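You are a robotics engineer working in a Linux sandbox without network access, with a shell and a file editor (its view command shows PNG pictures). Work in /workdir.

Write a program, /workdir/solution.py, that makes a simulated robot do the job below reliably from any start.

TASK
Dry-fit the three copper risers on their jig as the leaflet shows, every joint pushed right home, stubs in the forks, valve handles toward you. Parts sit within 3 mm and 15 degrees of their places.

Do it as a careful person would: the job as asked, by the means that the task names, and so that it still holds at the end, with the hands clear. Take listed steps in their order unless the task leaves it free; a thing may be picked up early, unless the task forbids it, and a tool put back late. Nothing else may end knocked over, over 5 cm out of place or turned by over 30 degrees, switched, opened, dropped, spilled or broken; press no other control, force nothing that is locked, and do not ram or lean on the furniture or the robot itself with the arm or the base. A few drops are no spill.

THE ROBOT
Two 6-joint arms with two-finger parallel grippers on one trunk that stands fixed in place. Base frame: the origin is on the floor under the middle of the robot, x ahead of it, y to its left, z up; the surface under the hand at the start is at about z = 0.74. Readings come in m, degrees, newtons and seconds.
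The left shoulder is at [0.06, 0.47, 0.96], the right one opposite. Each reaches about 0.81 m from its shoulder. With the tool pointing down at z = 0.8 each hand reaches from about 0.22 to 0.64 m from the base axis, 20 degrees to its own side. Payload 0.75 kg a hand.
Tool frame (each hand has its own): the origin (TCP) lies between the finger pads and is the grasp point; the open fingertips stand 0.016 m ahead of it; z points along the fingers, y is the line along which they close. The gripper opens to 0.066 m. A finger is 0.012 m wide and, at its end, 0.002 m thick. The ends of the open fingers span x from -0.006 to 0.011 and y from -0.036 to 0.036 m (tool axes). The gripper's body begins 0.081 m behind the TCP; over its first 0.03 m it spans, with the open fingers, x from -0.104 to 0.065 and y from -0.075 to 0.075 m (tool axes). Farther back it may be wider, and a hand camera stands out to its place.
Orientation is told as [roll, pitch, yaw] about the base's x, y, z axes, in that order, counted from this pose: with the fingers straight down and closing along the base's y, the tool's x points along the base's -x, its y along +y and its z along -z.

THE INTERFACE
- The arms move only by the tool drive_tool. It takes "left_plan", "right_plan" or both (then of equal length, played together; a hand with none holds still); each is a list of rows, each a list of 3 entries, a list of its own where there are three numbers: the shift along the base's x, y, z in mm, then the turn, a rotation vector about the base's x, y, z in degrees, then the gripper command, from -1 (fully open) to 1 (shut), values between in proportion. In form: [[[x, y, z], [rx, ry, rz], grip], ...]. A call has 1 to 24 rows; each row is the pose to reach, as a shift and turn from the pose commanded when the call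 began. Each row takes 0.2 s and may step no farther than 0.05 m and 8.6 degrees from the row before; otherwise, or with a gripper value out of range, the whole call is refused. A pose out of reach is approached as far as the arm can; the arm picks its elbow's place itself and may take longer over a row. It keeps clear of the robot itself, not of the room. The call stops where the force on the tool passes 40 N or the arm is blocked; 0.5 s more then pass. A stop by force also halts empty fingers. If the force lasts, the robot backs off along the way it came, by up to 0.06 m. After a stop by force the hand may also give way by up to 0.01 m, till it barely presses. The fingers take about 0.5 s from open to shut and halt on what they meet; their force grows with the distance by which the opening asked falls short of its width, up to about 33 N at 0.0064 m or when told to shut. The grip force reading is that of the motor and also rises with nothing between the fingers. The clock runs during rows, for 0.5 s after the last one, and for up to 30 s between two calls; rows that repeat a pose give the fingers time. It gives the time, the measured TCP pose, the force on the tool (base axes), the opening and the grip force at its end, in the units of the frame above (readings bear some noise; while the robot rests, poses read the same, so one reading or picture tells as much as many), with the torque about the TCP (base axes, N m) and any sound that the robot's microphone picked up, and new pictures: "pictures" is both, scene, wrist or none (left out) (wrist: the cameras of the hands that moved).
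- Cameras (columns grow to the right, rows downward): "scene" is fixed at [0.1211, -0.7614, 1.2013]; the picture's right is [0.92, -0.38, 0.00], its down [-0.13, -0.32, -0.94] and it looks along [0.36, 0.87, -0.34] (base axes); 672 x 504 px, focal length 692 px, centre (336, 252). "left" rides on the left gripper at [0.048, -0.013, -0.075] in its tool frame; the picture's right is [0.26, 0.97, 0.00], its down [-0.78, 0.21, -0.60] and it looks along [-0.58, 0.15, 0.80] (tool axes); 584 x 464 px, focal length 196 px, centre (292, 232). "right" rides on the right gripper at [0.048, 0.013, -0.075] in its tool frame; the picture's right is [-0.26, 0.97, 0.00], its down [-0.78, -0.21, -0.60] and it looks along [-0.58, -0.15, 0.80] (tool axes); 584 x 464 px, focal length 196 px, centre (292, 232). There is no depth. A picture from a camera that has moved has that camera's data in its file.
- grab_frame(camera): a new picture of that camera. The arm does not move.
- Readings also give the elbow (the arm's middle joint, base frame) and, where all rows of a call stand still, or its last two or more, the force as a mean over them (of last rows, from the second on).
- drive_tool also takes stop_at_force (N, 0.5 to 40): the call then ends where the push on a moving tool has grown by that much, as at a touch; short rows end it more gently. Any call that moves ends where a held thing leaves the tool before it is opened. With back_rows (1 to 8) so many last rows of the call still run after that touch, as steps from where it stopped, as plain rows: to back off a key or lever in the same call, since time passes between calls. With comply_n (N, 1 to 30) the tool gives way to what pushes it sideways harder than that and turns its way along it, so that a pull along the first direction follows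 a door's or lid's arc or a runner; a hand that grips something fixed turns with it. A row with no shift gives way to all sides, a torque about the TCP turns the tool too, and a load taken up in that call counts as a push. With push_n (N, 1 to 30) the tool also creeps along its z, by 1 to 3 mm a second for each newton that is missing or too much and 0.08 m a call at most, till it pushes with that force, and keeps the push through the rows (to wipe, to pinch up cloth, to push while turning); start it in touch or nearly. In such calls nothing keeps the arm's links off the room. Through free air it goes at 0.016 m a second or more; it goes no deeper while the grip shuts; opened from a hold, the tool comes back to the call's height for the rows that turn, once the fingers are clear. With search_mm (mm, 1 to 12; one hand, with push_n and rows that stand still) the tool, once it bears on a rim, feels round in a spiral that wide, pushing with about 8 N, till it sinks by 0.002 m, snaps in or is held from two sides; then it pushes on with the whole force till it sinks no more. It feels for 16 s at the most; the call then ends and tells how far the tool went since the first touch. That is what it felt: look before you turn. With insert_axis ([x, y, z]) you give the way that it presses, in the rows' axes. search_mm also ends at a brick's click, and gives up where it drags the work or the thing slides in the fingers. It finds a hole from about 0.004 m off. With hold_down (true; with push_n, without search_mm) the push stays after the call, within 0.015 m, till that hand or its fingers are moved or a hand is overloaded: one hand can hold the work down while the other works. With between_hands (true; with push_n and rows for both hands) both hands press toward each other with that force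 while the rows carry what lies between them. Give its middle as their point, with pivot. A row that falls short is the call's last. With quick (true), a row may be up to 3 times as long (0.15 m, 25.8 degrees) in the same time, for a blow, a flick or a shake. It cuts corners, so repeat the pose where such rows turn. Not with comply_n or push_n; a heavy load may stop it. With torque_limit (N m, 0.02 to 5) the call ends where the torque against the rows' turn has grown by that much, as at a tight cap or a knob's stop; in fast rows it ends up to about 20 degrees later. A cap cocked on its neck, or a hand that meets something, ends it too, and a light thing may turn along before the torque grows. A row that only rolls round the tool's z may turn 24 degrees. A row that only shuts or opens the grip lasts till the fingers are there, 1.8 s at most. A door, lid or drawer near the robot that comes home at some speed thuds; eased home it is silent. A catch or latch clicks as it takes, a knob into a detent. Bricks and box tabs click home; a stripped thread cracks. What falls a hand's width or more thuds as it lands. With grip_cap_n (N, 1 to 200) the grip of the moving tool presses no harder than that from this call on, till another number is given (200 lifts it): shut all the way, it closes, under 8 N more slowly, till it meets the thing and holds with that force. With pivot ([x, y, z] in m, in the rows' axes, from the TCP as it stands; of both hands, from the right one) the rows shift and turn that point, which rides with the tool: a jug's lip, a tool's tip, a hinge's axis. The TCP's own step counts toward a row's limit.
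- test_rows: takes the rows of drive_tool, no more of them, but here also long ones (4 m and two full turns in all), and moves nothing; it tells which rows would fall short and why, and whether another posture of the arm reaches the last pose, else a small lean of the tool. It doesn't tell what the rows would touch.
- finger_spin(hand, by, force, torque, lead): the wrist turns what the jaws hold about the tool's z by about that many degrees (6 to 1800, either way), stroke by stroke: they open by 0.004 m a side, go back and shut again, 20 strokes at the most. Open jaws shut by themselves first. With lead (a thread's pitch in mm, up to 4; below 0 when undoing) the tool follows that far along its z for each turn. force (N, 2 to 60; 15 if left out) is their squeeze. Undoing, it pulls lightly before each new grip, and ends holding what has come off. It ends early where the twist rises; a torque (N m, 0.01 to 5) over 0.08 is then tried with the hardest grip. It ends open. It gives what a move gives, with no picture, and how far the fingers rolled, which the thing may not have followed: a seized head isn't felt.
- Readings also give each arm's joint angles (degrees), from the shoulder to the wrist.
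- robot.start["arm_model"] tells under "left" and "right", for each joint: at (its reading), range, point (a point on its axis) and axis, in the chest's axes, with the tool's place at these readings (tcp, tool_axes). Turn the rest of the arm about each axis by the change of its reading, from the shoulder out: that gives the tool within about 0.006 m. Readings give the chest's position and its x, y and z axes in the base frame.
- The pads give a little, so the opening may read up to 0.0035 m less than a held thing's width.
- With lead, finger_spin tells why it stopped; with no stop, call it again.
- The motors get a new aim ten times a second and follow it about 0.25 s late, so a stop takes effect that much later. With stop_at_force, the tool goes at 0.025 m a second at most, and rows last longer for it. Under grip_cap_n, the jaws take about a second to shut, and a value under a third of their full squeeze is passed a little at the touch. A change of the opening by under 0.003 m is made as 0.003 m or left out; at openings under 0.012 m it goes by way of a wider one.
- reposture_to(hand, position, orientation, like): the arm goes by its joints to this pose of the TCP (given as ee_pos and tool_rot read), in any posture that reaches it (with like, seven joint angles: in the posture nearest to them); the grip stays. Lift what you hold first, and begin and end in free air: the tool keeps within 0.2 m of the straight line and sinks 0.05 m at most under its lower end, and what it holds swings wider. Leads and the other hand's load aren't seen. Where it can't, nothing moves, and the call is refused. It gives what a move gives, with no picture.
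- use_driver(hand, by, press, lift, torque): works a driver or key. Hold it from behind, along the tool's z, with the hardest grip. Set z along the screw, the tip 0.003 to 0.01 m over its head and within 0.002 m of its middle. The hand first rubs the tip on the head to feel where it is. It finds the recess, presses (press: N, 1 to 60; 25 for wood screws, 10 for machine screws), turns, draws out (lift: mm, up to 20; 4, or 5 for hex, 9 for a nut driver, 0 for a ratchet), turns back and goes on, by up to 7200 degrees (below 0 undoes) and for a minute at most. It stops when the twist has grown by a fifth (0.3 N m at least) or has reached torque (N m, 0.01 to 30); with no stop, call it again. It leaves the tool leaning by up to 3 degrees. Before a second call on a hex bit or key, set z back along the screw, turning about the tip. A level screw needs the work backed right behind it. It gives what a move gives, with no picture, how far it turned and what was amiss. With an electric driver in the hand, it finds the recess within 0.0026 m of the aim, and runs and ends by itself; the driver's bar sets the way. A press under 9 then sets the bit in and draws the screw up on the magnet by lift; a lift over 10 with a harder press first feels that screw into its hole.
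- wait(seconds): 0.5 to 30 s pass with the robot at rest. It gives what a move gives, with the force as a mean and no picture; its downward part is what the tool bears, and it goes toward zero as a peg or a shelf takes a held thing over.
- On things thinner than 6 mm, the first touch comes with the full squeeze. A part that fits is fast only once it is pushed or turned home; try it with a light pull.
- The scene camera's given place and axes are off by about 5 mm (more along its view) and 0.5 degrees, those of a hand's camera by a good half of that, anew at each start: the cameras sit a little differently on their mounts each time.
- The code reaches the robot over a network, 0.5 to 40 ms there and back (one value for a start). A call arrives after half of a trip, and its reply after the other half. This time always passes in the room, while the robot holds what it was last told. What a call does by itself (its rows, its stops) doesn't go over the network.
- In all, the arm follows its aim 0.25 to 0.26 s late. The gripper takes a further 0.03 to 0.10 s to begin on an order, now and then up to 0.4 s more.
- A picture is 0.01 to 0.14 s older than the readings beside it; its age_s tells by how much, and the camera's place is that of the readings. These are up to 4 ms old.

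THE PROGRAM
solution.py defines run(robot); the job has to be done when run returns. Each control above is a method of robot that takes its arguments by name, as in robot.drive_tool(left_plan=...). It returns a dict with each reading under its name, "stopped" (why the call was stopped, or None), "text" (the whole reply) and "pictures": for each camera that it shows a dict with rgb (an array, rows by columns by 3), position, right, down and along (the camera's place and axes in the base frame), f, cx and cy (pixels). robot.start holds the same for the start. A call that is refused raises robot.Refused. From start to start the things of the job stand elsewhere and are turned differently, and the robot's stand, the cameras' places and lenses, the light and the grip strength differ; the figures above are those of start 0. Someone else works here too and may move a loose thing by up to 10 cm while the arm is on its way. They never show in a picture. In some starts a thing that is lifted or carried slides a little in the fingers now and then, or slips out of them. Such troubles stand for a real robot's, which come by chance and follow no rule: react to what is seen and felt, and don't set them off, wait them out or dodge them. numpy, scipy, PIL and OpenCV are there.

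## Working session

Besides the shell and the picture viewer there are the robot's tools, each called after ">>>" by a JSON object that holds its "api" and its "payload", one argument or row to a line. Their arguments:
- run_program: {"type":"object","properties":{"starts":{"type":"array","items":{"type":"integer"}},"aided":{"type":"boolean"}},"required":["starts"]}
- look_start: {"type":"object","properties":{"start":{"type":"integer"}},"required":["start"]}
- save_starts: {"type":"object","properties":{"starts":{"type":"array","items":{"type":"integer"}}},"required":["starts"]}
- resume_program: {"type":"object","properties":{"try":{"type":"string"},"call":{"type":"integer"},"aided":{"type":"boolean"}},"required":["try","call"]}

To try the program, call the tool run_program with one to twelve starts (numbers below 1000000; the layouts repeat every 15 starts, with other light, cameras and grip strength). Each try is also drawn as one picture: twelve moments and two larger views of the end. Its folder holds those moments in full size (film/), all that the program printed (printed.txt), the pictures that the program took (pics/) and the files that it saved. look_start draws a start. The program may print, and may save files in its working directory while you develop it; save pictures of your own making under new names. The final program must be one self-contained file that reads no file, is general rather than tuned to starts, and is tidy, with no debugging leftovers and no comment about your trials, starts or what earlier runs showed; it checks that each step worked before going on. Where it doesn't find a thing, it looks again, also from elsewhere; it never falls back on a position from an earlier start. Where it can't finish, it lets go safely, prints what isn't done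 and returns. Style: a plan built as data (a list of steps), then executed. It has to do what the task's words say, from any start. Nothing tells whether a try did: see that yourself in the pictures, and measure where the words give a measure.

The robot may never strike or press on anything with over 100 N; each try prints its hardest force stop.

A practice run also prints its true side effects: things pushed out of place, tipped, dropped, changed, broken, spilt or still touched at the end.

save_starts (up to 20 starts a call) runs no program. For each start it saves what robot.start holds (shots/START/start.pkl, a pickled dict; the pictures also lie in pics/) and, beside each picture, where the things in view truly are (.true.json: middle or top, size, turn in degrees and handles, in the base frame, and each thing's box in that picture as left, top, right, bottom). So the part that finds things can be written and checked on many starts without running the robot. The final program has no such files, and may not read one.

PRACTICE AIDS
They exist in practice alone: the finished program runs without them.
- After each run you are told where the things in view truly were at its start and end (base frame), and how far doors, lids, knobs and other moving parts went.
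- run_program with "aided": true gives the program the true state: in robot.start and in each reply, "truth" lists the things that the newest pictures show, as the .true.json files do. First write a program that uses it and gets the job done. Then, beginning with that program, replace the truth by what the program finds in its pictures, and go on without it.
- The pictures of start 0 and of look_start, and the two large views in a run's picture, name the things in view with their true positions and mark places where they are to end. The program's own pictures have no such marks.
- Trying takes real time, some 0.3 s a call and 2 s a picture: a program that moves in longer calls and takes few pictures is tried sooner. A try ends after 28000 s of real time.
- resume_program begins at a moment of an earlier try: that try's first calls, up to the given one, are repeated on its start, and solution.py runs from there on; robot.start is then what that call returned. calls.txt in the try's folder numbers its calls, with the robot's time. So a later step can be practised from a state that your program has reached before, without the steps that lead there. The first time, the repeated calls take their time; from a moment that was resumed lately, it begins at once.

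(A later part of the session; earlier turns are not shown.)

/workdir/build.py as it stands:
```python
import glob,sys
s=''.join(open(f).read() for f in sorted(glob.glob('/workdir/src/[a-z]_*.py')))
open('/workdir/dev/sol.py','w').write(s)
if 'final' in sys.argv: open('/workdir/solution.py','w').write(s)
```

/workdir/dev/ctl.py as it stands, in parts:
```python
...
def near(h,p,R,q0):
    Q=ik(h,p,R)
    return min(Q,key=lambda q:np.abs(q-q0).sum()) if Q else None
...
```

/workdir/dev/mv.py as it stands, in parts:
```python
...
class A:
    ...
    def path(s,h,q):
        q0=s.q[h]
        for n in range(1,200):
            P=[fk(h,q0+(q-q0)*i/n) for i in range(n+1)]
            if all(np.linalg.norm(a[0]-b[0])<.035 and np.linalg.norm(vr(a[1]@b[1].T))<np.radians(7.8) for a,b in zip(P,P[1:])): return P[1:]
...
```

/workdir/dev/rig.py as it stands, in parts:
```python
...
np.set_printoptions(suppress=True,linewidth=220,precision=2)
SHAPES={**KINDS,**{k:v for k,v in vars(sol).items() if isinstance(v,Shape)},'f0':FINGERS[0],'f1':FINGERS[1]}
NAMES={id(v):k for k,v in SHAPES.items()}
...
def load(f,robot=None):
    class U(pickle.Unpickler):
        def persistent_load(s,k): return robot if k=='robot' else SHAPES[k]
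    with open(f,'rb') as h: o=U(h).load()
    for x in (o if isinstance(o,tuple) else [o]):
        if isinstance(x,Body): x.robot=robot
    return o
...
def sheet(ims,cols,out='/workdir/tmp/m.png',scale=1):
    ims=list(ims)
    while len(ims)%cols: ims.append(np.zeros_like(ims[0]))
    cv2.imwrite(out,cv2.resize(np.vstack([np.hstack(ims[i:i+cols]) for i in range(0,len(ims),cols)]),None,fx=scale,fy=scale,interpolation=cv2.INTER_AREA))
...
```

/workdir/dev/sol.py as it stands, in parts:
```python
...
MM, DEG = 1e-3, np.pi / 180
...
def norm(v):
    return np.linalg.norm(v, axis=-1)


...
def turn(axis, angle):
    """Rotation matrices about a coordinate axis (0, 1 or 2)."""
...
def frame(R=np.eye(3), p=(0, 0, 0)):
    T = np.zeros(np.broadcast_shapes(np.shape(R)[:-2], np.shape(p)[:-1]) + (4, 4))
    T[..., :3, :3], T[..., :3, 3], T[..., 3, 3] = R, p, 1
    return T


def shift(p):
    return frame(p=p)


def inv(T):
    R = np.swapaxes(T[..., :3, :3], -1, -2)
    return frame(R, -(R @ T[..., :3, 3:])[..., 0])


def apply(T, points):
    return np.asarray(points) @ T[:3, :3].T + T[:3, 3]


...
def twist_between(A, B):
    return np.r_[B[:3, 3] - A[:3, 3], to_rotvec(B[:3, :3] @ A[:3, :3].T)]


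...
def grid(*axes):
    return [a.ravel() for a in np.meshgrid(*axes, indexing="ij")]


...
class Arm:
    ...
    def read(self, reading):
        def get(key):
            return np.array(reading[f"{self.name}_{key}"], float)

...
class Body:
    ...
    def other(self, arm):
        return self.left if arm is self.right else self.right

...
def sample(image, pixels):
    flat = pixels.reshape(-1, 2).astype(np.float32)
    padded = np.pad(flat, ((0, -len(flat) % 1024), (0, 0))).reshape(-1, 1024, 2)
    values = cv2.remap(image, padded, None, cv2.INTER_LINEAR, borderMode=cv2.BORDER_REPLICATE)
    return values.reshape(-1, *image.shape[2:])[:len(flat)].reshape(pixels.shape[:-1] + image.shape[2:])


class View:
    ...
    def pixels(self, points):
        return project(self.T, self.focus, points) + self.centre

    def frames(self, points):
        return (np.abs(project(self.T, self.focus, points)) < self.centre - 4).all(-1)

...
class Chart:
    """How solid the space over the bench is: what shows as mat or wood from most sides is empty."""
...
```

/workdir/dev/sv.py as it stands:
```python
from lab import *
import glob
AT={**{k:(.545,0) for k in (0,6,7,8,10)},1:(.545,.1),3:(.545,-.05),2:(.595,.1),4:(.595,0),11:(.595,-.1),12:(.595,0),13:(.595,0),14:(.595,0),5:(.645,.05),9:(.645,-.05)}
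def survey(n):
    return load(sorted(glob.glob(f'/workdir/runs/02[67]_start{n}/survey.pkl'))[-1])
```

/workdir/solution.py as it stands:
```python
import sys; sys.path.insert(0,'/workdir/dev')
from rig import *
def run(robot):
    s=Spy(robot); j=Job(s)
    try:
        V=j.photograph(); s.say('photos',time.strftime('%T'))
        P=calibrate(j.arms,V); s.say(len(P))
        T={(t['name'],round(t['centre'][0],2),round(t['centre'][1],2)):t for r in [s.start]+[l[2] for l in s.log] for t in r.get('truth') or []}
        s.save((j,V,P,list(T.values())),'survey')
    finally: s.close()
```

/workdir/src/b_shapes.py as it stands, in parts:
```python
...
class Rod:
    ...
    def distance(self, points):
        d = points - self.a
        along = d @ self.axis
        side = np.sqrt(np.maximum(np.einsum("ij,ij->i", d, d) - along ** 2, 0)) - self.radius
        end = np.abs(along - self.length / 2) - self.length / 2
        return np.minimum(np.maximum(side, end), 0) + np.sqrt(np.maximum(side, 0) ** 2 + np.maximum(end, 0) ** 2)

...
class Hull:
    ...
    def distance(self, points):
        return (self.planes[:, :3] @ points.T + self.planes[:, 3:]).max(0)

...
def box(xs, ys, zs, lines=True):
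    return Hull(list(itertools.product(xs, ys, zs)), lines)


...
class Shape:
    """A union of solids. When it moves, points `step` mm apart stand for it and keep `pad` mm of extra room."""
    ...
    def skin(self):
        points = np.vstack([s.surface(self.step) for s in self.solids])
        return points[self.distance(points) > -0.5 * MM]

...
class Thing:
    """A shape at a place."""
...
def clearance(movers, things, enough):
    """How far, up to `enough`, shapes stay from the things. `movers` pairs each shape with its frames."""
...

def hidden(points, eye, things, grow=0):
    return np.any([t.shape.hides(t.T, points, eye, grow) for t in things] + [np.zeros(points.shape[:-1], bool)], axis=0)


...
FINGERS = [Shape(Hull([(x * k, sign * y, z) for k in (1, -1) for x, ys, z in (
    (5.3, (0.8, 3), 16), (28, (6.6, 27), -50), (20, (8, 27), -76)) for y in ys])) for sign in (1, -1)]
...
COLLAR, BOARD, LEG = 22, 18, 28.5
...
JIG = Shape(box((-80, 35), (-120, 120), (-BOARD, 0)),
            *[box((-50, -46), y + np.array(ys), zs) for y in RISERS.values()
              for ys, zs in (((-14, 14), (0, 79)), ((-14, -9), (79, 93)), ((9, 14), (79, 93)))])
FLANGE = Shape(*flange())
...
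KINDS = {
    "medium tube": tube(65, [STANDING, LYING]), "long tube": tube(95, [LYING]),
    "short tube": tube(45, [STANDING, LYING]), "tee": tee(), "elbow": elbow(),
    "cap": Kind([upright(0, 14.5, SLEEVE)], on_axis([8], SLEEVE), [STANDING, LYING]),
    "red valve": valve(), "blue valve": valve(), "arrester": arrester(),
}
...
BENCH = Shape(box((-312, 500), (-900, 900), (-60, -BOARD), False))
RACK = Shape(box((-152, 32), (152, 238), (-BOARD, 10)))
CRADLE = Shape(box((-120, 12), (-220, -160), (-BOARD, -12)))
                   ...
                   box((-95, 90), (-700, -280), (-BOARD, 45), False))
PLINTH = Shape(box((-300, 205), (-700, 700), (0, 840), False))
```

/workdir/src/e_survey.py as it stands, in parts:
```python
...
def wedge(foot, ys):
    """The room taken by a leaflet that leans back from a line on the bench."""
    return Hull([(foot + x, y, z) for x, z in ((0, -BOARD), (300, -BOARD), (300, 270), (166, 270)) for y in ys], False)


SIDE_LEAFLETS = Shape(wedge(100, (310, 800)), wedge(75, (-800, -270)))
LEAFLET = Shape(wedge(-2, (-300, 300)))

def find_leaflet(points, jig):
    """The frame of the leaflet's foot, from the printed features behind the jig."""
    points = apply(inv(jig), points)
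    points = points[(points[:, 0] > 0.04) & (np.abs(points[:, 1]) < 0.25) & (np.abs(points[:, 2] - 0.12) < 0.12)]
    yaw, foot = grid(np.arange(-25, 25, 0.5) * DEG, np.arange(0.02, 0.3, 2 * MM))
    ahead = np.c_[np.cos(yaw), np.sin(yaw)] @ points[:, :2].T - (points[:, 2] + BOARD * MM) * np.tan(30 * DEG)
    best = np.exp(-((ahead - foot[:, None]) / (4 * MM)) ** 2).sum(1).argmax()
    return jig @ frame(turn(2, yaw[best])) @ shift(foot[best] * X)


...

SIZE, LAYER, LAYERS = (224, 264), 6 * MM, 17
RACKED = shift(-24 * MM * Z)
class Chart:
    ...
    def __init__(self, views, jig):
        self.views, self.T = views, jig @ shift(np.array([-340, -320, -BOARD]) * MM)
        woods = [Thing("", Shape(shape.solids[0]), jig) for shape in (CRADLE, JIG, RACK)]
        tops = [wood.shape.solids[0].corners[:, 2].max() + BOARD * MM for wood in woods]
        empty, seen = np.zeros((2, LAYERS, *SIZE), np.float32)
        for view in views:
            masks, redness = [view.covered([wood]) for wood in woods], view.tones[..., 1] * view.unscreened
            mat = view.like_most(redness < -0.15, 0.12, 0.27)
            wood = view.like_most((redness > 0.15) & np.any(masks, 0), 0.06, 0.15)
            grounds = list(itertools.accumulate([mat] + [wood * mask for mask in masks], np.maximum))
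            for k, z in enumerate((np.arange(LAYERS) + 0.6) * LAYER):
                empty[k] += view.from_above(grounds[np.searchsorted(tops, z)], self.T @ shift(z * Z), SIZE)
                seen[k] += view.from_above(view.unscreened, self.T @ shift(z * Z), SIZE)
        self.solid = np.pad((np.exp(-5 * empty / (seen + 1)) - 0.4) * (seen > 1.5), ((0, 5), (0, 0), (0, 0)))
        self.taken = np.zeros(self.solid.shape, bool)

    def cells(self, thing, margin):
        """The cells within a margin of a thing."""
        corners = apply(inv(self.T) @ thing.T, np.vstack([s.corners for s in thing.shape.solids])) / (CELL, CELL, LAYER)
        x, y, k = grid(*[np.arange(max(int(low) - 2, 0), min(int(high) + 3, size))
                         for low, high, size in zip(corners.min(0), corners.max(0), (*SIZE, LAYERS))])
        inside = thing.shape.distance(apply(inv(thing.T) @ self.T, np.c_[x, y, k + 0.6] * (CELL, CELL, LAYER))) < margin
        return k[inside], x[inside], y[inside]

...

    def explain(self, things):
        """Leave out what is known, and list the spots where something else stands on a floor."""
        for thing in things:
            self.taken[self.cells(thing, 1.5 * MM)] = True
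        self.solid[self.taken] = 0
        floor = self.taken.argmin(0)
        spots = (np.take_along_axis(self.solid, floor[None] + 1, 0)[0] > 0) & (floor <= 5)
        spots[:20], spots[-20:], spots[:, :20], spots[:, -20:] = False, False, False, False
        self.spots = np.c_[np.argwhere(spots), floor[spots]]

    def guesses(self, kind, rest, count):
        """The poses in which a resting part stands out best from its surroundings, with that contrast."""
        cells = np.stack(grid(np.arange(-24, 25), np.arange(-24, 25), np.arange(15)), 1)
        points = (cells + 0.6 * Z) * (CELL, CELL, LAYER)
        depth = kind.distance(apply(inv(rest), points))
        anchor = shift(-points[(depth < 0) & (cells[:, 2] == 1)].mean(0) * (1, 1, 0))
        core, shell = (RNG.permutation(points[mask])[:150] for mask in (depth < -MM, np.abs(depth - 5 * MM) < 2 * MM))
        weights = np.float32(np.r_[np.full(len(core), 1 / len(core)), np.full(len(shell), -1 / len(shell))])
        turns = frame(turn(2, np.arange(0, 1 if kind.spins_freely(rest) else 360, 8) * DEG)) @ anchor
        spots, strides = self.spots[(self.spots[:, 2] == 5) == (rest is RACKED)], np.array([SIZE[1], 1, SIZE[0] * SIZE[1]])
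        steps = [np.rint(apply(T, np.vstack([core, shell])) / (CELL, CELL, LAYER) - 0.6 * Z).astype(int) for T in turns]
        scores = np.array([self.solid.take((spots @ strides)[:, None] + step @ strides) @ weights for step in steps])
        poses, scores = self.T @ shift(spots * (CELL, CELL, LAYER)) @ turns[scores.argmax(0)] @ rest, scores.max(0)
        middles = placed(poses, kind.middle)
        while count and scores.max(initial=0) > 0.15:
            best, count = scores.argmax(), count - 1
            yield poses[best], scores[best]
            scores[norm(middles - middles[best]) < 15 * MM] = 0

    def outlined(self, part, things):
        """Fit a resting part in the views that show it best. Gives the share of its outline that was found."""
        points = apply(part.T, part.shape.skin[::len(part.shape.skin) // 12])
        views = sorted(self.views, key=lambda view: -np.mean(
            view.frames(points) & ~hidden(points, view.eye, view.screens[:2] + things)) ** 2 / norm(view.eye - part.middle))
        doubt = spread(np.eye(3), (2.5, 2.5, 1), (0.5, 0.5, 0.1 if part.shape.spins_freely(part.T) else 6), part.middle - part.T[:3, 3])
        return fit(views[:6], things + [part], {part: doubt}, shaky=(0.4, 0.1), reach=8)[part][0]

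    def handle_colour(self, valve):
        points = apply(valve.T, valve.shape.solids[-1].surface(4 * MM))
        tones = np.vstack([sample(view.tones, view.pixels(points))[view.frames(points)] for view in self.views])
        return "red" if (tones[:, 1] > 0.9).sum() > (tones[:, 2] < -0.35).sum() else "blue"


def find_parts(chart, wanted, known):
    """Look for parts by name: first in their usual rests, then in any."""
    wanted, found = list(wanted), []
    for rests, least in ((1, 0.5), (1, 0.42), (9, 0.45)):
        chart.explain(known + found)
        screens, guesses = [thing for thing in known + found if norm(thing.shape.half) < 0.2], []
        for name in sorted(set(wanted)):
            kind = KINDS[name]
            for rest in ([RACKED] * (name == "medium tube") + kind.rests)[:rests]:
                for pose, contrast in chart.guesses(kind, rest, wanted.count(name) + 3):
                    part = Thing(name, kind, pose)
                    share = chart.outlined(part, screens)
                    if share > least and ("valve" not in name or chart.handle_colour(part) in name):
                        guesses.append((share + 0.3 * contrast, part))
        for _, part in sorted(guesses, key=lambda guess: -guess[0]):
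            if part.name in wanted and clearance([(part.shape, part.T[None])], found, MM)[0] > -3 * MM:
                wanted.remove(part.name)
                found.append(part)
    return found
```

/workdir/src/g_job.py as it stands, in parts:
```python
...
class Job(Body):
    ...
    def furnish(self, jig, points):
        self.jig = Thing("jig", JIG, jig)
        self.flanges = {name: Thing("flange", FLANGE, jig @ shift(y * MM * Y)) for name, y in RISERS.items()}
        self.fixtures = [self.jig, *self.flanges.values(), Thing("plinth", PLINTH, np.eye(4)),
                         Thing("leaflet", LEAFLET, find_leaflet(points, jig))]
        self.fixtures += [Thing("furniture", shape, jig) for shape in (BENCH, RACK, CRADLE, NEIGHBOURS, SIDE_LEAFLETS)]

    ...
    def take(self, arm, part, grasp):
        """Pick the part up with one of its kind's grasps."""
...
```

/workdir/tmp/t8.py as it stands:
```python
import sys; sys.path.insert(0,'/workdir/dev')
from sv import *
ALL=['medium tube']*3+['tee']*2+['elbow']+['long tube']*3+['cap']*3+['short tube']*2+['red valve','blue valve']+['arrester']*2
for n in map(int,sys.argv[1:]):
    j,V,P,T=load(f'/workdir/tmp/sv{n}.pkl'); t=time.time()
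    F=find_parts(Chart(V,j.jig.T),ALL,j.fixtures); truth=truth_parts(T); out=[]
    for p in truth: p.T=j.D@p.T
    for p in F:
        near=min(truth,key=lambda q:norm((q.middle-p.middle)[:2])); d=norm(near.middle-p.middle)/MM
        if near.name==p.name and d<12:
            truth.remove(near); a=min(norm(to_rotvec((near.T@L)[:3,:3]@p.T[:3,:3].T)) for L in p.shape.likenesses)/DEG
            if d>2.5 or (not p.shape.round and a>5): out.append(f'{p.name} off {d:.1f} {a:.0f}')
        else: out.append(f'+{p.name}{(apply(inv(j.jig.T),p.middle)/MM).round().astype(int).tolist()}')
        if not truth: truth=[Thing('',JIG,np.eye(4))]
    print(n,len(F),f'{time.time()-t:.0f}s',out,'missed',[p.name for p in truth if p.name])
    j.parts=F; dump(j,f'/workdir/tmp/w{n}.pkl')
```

View /workdir/tmp/m.png

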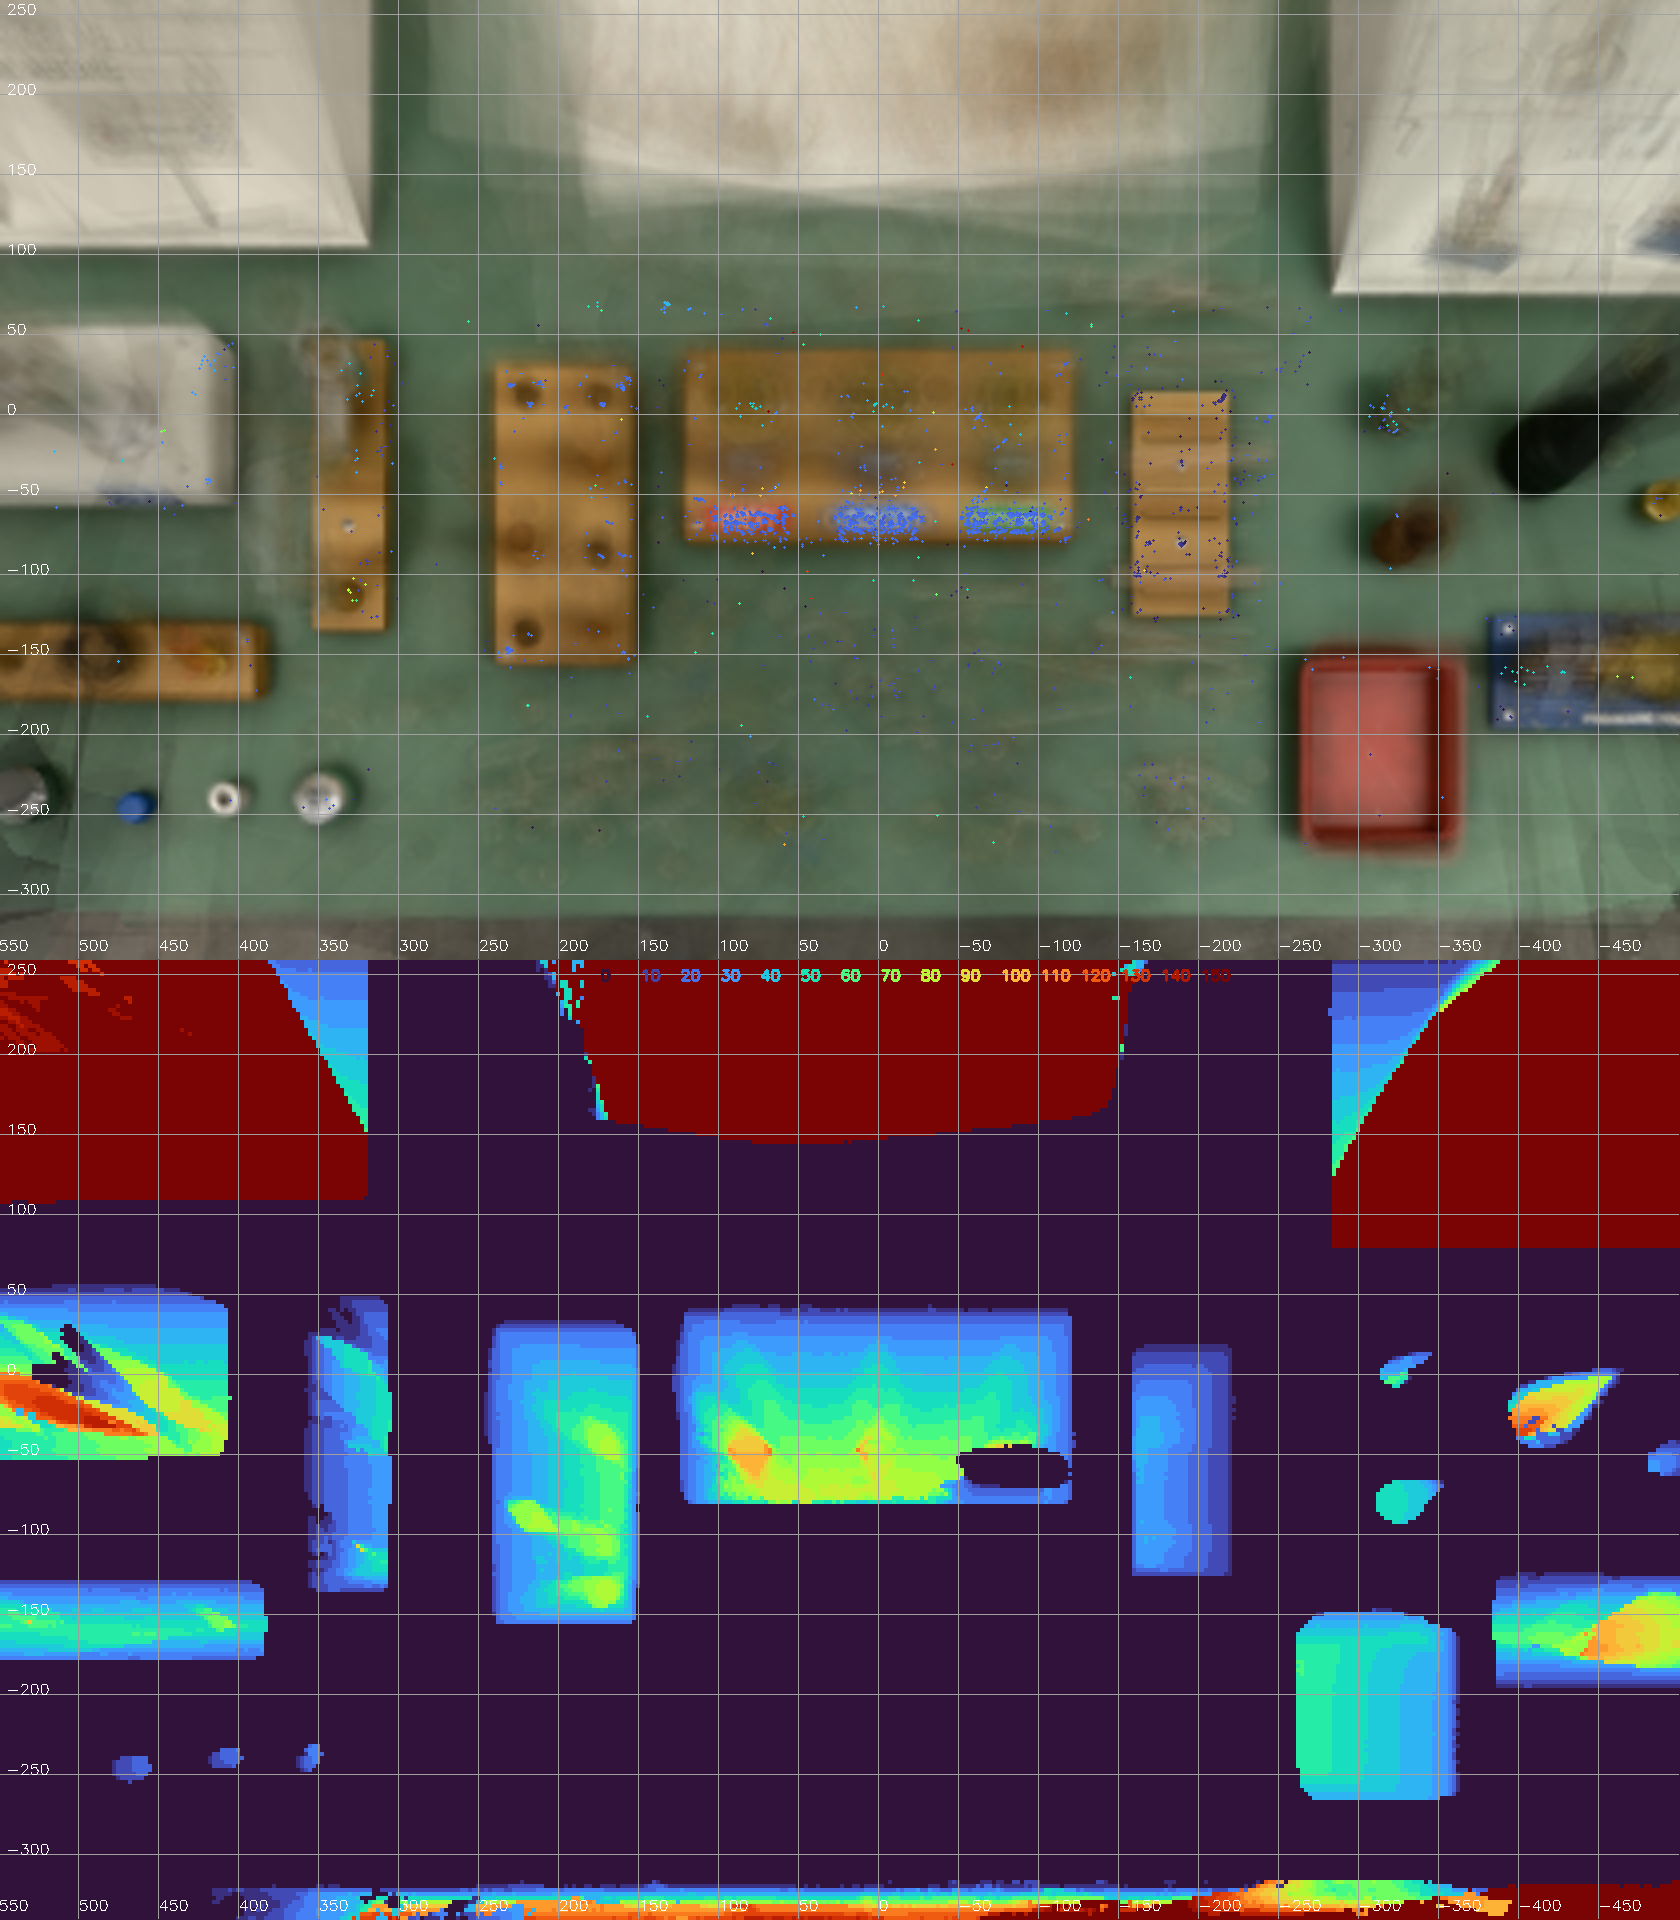

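```bash
cd /workdir && cat > tmp/t12.py <<'E'
import sys; sys.path.insert(0,'/workdir/dev')
from sv import *
for n in range(15):
    j,V,P,T=load(f'/workdir/tmp/sv{n}.pkl'); L=[t for t in j.fixtures if t.name=='leaflet'][0].T; p=apply(inv(L),P)
    on=(np.abs(p[:,0]-(p[:,2]+.018)*np.tan(30*DEG))<.005)&(np.abs(p[:,1])<.29)&(p[:,2]>0)
    # white extent along the plane
    y,z=grid(np.arange(-.32,.32,.002),np.array([0,.01,.02,.03,.04])); pts=apply(L,np.c_[(z+.018)*np.tan(30*DEG),y,z]); g=0;s=0
    for v in V:
        ok=v.frames(pts)*sample(v.unscreened,v.pixels(pts)); t=sample(v.tones,v.pixels(pts)); g=g+ok*(t[:,1]<-.15); s=s+ok
    f=(g/(s+1e-9)).reshape(-1,5).mean(1); ys=np.arange(-320,320,2)[:len(f)][f<.03]
    d=twist_between(j.jig.T,L); print(n,d[:2]/MM,round(d[5]/DEG,1),on.sum(),np.percentile(p[on,1],[0,1,5,95,99,100])/MM,ys.min(),ys.max(),np.percentile(p[on,2],[99,100])/MM)
E
python3 tmp/t12.py
```

```text
0 [127.98  -1.99] -1.0 1702 [-232.2  -202.61 -171.75  147.46  172.93  181.72] -320 184 [237.65 428.44]
1 [130.38  20.6 ] 8.5 1240 [-261.67 -238.57 -211.64   87.45  132.05  144.77] -270 318 [224.84 412.02]
2 [133.49  11.63] 5.5 790 [-193.22 -176.17 -142.29  126.34  177.37  215.28] -200 318 [236.84 434.6 ]
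3 [126.42 -20.06] -9.5 1658 [-277.27  -81.82  -55.31  239.11  282.83  288.41] -320 308 [215.13 409.9 ]
4 [119.7   -8.55] -4.5 1372 [-104.54  -94.17  -63.04  225.8   283.16  289.59] -110 308 [233.44 425.56]
5 [132.5   19.95] 8.0 1313 [-236.99 -204.79 -182.56  112.49  160.2   171.01] -246 318 [233.72 411.89]
6 [57.82  4.59] 4.0 1329 [-200.73 -186.91 -151.02  162.71  191.04  204.62] -320 208 [218.4  242.26]
7 [141.99  -0.39] 0.0 2122 [-274.28 -183.16 -165.03  144.98  166.03  180.75] -320 186 [243.51 430.55]
8 [140.97  17.02] 6.5 1475 [-249.08 -234.45 -192.83  123.94  149.33  159.47] -254 318 [228.57 398.2 ]
9 [142.94  17.39] 7.5 920 [-236.36 -210.86 -174.71  129.41  176.43  188.31] -236 318 [229.91 408.13]
10 [126.16 -21.6 ] -10.0 1501 [-280.26 -148.03 -110.25  213.74  242.58  254.8 ] -94 146 [216.36 411.41]
11 [141.98  -2.14] -0.5 1588 [-233.08 -197.89 -175.16  151.03  160.65  169.12] -320 174 [223.17 410.02]
12 [122.54 -18.99] -9.5 1283 [-272.88  -99.02  -70.47  218.65  274.37  289.15] -320 298 [199.63 409.2 ]
13 [87.86 -4.96] -3.0 1838 [-289.93 -211.37 -172.97  147.77  173.43  191.18] -320 318 [227.02 244.15]
14 [127.92  -4.54] -2.5 906 [-274.94 -149.37 -109.92  194.72  230.19  244.72] -320 250 [232.82 481.92]
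```

```bash
cd /workdir && python3 - <<'E'
s=open('src/b_shapes.py').read()
a=s.index('RACK = Shape'); b=s.index('PLINTH =')
s=s[:a]+'''RACK = Shape(box((-155, 32), (152, 239), (-BOARD, 10)))
CRADLE = Shape(box((-125, 13), (-218, -160), (-BOARD, -12)))
NEIGHBOURS = [Shape(box(xs, ys, (-BOARD, top), False)) for xs, ys, top in (
    ((-136, 50), (304, 357), 78), ((-58, 58), (400, 700), 150), ((-180, -128), (380, 700), 60), ((-258, -222), (332, 700), 10),
    ((-270, -148), (-362, -260), 14), ((-98, 18), (-340, -302), 40), ((-200, 60), (-700, -380), 110))]
'''+s[b:]
open('src/b_shapes.py','w').write(s)
s=open('src/e_survey.py').read()
s=s.replace('''SIDE_LEAFLETS = Shape(wedge(100, (310, 800)), wedge(75, (-800, -270)))
LEAFLET = Shape(wedge(-2, (-300, 300)))''','''NEIGHBOURS += [Shape(wedge(102, (314, 800))), Shape(wedge(73, (-800, -280)))]
LEAFLET = Shape(wedge(-2, (-228, 228)))''')
s=s.replace('''(np.abs(points[:, 1]) < 0.25)''','''(np.abs(points[:, 1]) < 0.28)''')
s=s.replace('''    best = np.exp(-((ahead - foot[:, None]) / (4 * MM)) ** 2).sum(1).argmax()
    return jig @ frame(turn(2, yaw[best])) @ shift(foot[best] * X)''','''    near = np.abs(ahead - foot[:, None]) < 4 * MM
    best = near.sum(1).argmax()
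    middle = np.percentile(points[near[best]] @ turn(2, yaw[best])[:, 1], (2, 98)).mean()
    return jig @ frame(turn(2, yaw[best])) @ shift((foot[best], middle, 0))''')
s=s.replace('(224, 264), 6','(204, 284), 6').replace('[-340, -320, -BOARD]','[-308, -320, -BOARD]')
s=s.replace('''        self.solid = np.pad((np.exp(-5 * empty / (seen + 1)) - 0.4) * (seen > 1.5), ((0, 5), (0, 0), (0, 0)))
        self.taken = np.zeros(self.solid.shape, bool)
''','''        self.solid = np.pad((np.exp(-5 * empty / (seen + 1)) - 0.4) * (seen > 1.5), ((0, 5), (0, 0), (0, 0)))
''')
a=s.index('    def explain'); b=s.index('    def guesses')
s=s[:a]+'''    def explain(self, things):
        """Leave out what is known, and list the spots where something else stands on a floor."""
        taken = np.zeros(self.solid.shape, bool)
        for thing in things:
            taken[self.cells(thing, 1.5 * MM)] = True
        self.unknown, floor = self.solid * ~taken, np.minimum(taken.argmin(0), 6)
        spots = np.take_along_axis(self.unknown, floor[None] + 1, 0)[0] > -0.1
        self.spots = np.c_[np.argwhere(spots), floor[spots]]

'''+s[b:]
s=s.replace('def guesses(self, kind, rest, count):','def guesses(self, kind, rest, floors, count):')
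s=s.replace('self.spots[(self.spots[:, 2] == 5) == (rest is RACKED)]','self.spots[np.isin(self.spots[:, 2], floors)]')
s=s.replace('self.solid.take((spots @ strides)[:, None] + step @ strides) @','self.unknown.take((spots @ strides)[:, None] + step @ strides, mode="wrap") @')
s=s.replace('''< 15 * MM] = 0''','''< (15 if kind.round else 8) * MM] = 0''')
s=s.replace("[0] > -0.1\n","[0] > 0\n")
a=s.index('def find_parts')
s=s[:a]+'''def find_parts(chart, wanted, known):
    """Look for parts by name: in their usual rests on bench, cradle and rack, then, if need be, in any rest and place."""
    guesses, found = [], {}
    for anyhow in (False, False, False, True):
        sure = [part for part, share in found.items() if share > 0.58]
        chart.explain(known + sure)
        screens = [thing for thing in known + list(found) if thing.shape in (JIG, RACK, FLANGE, *KINDS.values())]
        for name in sorted(set(wanted)):
            kind, count = KINDS[name], wanted.count(name) - sum(part.name == name for part in (found if anyhow else sure))
            rests = [(rest, (0, 1, 3, 4)) for rest in kind.rests] if anyhow else [(kind.rests[0], (0, 1))]
            for rest, floors in (rests + [(RACKED, [5])] * (name == "medium tube")) * (count > 0):
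                for pose, contrast in chart.guesses(kind, rest, floors, count + 3):
                    part = Thing(name, kind, pose)
                    share = chart.outlined(part, [thing for thing in screens if not overlap(part, [thing], 6 * MM)])
                    if share > 0.42 and (rest is RACKED or not overlap(part, known, 4 * MM)):
                        if "valve" not in name or chart.handle_colour(part) in name:
                            guesses.append((share + 0.3 * contrast - 0.1 * anyhow, part, share))
        found = {}
        for _, part, share in sorted(guesses, key=lambda guess: -guess[0]):
            if sum(other.name == part.name for other in found) < wanted.count(part.name) and not overlap(part, found, 2 * MM):
                found[part] = share
    return list(found)
'''
s=s.replace('''if not overlap(part, [thing], 6 * MM)])''','''if thing not in found or not overlap(part, [thing], 2 * MM)])''')
open('src/e_survey.py','w').write(s)
s=open('src/b_shapes.py').read()
s=s.replace('''def hidden(points''','''def overlap(part, things, depth):
    return clearance([(part.shape, part.T[None])], things, MM)[0] < -depth


def hidden(points''')
open('src/b_shapes.py','w').write(s)
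s=open('src/g_job.py').read()
s=s.replace('NEIGHBOURS, SIDE_LEAFLETS)]','*NEIGHBOURS)]')
open('src/g_job.py','w').write(s)
s=open('dev/rig.py').read()
s=s.replace("'f0':FINGERS[0]","**{f'n{i}':v for i,v in enumerate(NEIGHBOURS)},'f0':FINGERS[0]").replace("else SHAPES[k]","else SHAPES.get(k,PLINTH)")
open('dev/rig.py','w').write(s)
E
python3 build.py
sed -i "s|j,V,P,T=load(f'/workdir/tmp/sv{n}.pkl'); t=time.time()|j,V,P,T=load(f'/workdir/tmp/sv{n}.pkl'); j.furnish(j.jig.T,P); t=time.time()|" tmp/t8.py
export OMP_NUM_THREADS=1 OPENBLAS_NUM_THREADS=1; python3 tmp/t8.py 0 1 2 3 4 5 6 7 > tmp/o1.txt 2>&1 & python3 tmp/t8.py 8 9 10 11 12 13 14 > tmp/o2.txt 2>&1; wait; cat tmp/o1.txt tmp/o2.txt
```

```text
0 18 9s ['short tube off 3.1 53', '+arrester[-203, 255, 23]', '+short tube[-192, 336, 4]'] missed ['short tube']
1 18 14s ['+arrester[69, -129, 23]', 'medium tube off 2.8 90', '+medium tube[-89, 220, 19]', '+medium tube[-263, 199, 14]', '+blue valve[-264, 270, 7]'] missed ['medium tube', 'medium tube']
2 18 7s ['tee off 3.0 1', 'tee off 2.7 0', '+blue valve[-253, 79, 5]', '+arrester[73, 78, 21]'] missed []
3 18 13s ['tee off 2.7 1', '+short tube[-270, 281, 4]', '+arrester[-186, 325, 22]', '+medium tube[-88, 218, 20]', '+blue valve[-142, 118, 6]'] missed ['medium tube', 'short tube']
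4 17 16s ['medium tube off 2.9 90', '+medium tube[-89, 219, 20]', '+arrester[-187, 291, 23]', '+blue valve[-182, 92, 6]', '+short tube[-161, 352, 4]'] missed ['medium tube', 'short tube', 'red valve']
5 18 15s ['short tube off 3.3 16', 'cap off 4.0 143', '+tee[-224, 79, -10]', 'medium tube off 4.5 90', '+blue valve[-249, -27, 5]', '+arrester[69, 194, 22]', '+medium tube[-38, 174, 20]'] missed ['medium tube', 'tee']
6 18 7s ['+arrester[-156, 130, 23]', '+cap[-69, 62, 7]'] missed ['cap']
7 17 16s ['+medium tube[-87, 218, 20]', '+arrester[-125, 98, 23]', '+blue valve[-223, 76, 5]'] missed ['medium tube', 'cap']
8 18 9s ['+arrester[-204, -74, 23]', '+blue valve[-241, 52, 5]', '+short tube[73, 13, 3]'] missed ['short tube']
9 17 15s ['+arrester[-177, 230, 23]', '+blue valve[-205, 83, 6]'] missed ['red valve']
10 18 12s ['+blue valve[-250, 19, 6]', '+medium tube[-88, 218, 20]', '+arrester[-135, 117, 23]', '+arrester[-135, 117, 23]'] missed ['medium tube', 'arrester']
11 18 14s ['cap off 3.2 175', 'short tube off 2.6 77', '+blue valve[-259, 55, 6]', '+medium tube[-89, 219, 20]', '+arrester[-94, 73, 23]'] missed ['medium tube']
12 18 17s ['medium tube off 3.2 90', 'tee off 2.7 1', '+arrester[-285, 116, 23]', '+short tube[-204, 151, 4]', '+medium tube[-88, 219, 20]', '+blue valve[-261, 53, 6]', 'tee off 3.0 1'] missed ['medium tube', 'short tube']
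13 18 16s ['+arrester[-182, 154, 23]', '+medium tube[-41, 172, 19]', '+blue valve[-243, 76, 6]'] missed ['medium tube']
14 18 6s ['+arrester[-237, 43, 24]', '+blue valve[-175, 102, 6]'] missed []
```

```bash
cd /workdir && python3 - <<'E'
s=open('src/b_shapes.py').read()
s=s.replace('''    return clearance([(part.shape, part.T[None])], things, MM)[0] < -depth
''','''    points = apply(part.T, np.vstack([part.shape.skin[::3]] + [solid.corners.mean(0) for solid in part.shape.solids]))
    return any(thing.shape.distance(apply(inv(thing.T), points)).min() < -depth for thing in things
               if norm(thing.middle - part.middle) < norm(thing.shape.half) + norm(part.shape.half))
''')
open('src/b_shapes.py','w').write(s)
E
python3 build.py
export OMP_NUM_THREADS=1 OPENBLAS_NUM_THREADS=1; python3 tmp/t8.py 0 1 2 3 4 5 6 7 > tmp/o1.txt 2>&1 & python3 tmp/t8.py 8 9 10 11 12 13 14 > tmp/o2.txt 2>&1; wait; cat tmp/o1.txt tmp/o2.txt
```

```text
0 18 10s ['+arrester[-203, 255, 23]', 'short tube off 3.7 53'] missed []
1 17 16s ['+arrester[69, -129, 23]', '+medium tube[-143, 376, 16]', '+cap[-70, 61, 7]', 'arrester off 3.1 93'] missed ['medium tube', 'cap']
2 18 7s ['tee off 2.7 1', 'tee off 2.8 0', '+blue valve[-253, 80, 6]', '+arrester[73, 77, 22]', 'medium tube off 3.3 90'] missed []
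3 18 13s ['tee off 2.6 1', 'short tube off 4.9 177', '+arrester[-186, 325, 22]', '+blue valve[-141, 118, 6]', 'red valve off 3.0 1'] missed []
4 17 17s ['+blue valve[-183, 92, 6]', 'short tube off 3.4 41', '+arrester[-83, 133, 22]', '+short tube[-72, 76, 9]'] missed ['short tube', 'red valve']
5 18 17s ['+arrester[69, 195, 22]', 'short tube off 3.0 154', 'medium tube off 3.8 90', 'short tube off 4.1 16', '+blue valve[-249, -26, 5]', 'medium tube off 3.4 90', 'red valve off 2.7 1', 'medium tube off 3.6 90', 'cap off 4.5 151'] missed []
6 18 8s ['+arrester[-156, 130, 23]', 'red valve off 2.6 1', '+cap[-70, 96, 8]'] missed ['cap']
7 17 17s ['long tube off 5.6 34', 'short tube off 2.7 49', '+blue valve[-223, 76, 6]', '+arrester[-96, 8, 22]'] missed ['cap']
8 18 8s ['+arrester[-204, -74, 23]', '+blue valve[-241, 52, 5]'] missed []
9 17 15s ['+arrester[-177, 230, 23]', '+blue valve[-205, 83, 6]'] missed ['red valve']
10 18 12s ['+blue valve[-250, 19, 7]', '+arrester[-135, 118, 23]'] missed []
11 18 13s ['+blue valve[-259, 55, 7]', '+arrester[-94, 73, 22]'] missed []
12 18 16s ['+arrester[-285, 116, 23]', 'tee off 3.1 1', 'tee off 2.9 2', '+blue valve[-261, 52, 6]'] missed []
13 18 14s ['+arrester[-182, 154, 23]', '+blue valve[-243, 76, 6]'] missed []
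14 18 6s ['+arrester[-237, 43, 24]', '+blue valve[-175, 103, 6]'] missed []
```

```bash
cd /workdir && python3 - <<'E'
s=open('src/e_survey.py').read()
s=s.replace('def guesses(self, kind, rest, floors, count):','def guesses(self, kind, rest, floors, count, tried):')
s=s.replace('''        while count and scores.max(initial=0) > 0.15:
            best, count = scores.argmax(), count - 1
            yield poses[best], scores[best]
''','''        for middle in tried:
            scores[norm(middles - middle) < 6 * MM] = 0
        while count and scores.max(initial=0) > 0.05:
            best, count = scores.argmax(), count - 1
            tried.append(middles[best])
            yield poses[best], scores[best]
''')
a=s.index('def find_parts')
s=s[:a]+'''def find_parts(chart, wanted, known, anyhow):
    """Look for parts by name: in their usual rests on bench, cradle and rack, or else in any rest, on the jig too."""
    guesses, found, tried = [], {}, {}
    for _ in range(4):
        sure = [part for part, share in found.items() if share > 0.56]
        chart.explain(known + sure)
        screens = [thing for thing in known if thing.shape in (JIG, RACK, FLANGE, *KINDS.values())]
        for name in sorted(set(wanted)):
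            kind, count = KINDS[name], wanted.count(name) - sum(part.name == name for part in sure)
            rests = [(rest, (0, 1, 3, 4)) for rest in kind.rests] if anyhow else [(kind.rests[0], (0, 1))]
            for i, (rest, floors) in enumerate((rests + [(RACKED, [5])] * (name == "medium tube")) * (count > 0)):
                for pose, contrast in chart.guesses(kind, rest, floors, count + 3, tried.setdefault((name, i), [])):
                    part = Thing(name, kind, pose)
                    share = chart.outlined(part, screens + [other for other in found if not overlap(part, [other], 3 * MM)])
                    if share > 0.42 + 0.08 * anyhow and (rest is RACKED or not overlap(part, known, 4 * MM)):
                        if "valve" not in name or chart.handle_colour(part) in name:
                            guesses.append((share + 0.3 * contrast, part, share))
        found = {}
        for _, part, share in sorted(guesses, key=lambda guess: -guess[0]):
            if sum(other.name == part.name for other in found) < wanted.count(part.name) and not overlap(part, found, 3 * MM):
                found[part] = share
    return list(found)
'''
open('src/e_survey.py','w').write(s)
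E
python3 build.py; sed -i 's/ALL,j.fixtures)/ALL,j.fixtures,False)/' tmp/t8.py
export OMP_NUM_THREADS=1 OPENBLAS_NUM_THREADS=1; python3 tmp/t8.py 0 1 2 3 4 5 6 7 > tmp/o1.txt 2>&1 & python3 tmp/t8.py 8 9 10 11 12 13 14 > tmp/o2.txt 2>&1; wait; cat tmp/o1.txt tmp/o2.txt
```

```text
0 18 10s ['+arrester[-203, 255, 23]', 'short tube off 3.2 53', 'short tube off 3.5 109'] missed []
1 17 13s ['+arrester[69, -129, 23]', 'medium tube off 2.7 90', '+medium tube[-146, 374, 15]'] missed ['medium tube']
2 18 8s ['tee off 2.7 1', 'tee off 2.6 0', 'medium tube off 3.1 90', '+blue valve[-253, 79, 5]', '+arrester[73, 78, 21]'] missed []
3 18 16s ['+arrester[-186, 325, 22]', 'short tube off 3.6 177', '+blue valve[-141, 118, 6]'] missed []
4 18 13s ['+blue valve[-183, 92, 7]', 'short tube off 3.3 41', '+arrester[-82, 132, 21]'] missed []
5 18 15s ['cap off 3.5 143', '+arrester[69, 195, 22]', 'short tube off 3.6 16', 'medium tube off 3.9 90', '+blue valve[-249, -27, 6]'] missed []
6 17 7s ['+arrester[-155, 130, 23]'] missed ['cap']
7 18 18s ['long tube off 3.5 1', '+blue valve[-223, 76, 6]', '+arrester[-96, 8, 22]'] missed []
8 18 9s ['+arrester[-204, -74, 23]', '+blue valve[-241, 53, 6]'] missed []
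9 18 15s ['+arrester[-177, 230, 23]', '+blue valve[-205, 83, 6]', '+medium tube[-92, 215, 20]'] missed ['medium tube']
10 18 13s ['tee off 2.6 1', '+blue valve[-250, 19, 7]', 'tee off 2.8 2', '+arrester[-135, 117, 23]'] missed []
11 18 15s ['+blue valve[-259, 55, 7]', '+arrester[-94, 74, 22]'] missed []
12 18 17s ['tee off 2.5 1', '+arrester[-285, 116, 23]', '+blue valve[-261, 52, 6]'] missed []
13 18 18s ['+arrester[-182, 154, 24]', '+blue valve[-244, 78, 6]'] missed []
14 18 6s ['+arrester[-237, 43, 24]', '+blue valve[-175, 102, 6]'] missed []
```

```bash
cd /workdir && cat > tmp/t13.py <<'E'
import sys; sys.path.insert(0,'/workdir/dev')
from sv import *
ims=[]
for n in (6,1,9,7):
    j,V,P,T=load(f'/workdir/tmp/sv{n}.pkl'); w=load(f'/workdir/tmp/w{n}.pkl'); C=Chart(V,j.jig.T); C.explain(w.fixtures)
    print(n,[(p.name[:4],*(apply(inv(j.jig.T),p.middle)/MM).round().astype(int).tolist()) for p in w.parts if p.name in('cap','medium tube')])
    for k in (1,6,9): ims.append(np.dstack([(C.unknown[k]+.4)*255]*3)[::-1,::-1].astype(np.uint8))
sheet(ims,3,scale=2)
E
python3 tmp/t13.py
```

```text
6 [('cap', -112, -26, -11), ('cap', -120, 63, -11), ('medi', -88, 218, 19), ('medi', -137, 172, 20), ('medi', -40, 172, 21)]
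1 [('cap', -209, -73, -11), ('cap', -283, 127, -11), ('cap', 58, -21, -12), ('medi', -88, 221, 20), ('medi', -146, 374, 15), ('medi', -42, 170, 19)]
9 [('cap', -278, 234, -11), ('cap', -234, 215, -11), ('cap', -215, -54, -11), ('medi', -89, 219, 19), ('medi', -41, 172, 19), ('medi', -92, 215, 20)]
7 [('cap', 57, 72, -11), ('cap', -186, 217, -12), ('medi', -88, 218, 19), ('medi', -40, 173, 19), ('cap', -72, 135, -10), ('medi', -136, 172, 19)]
```

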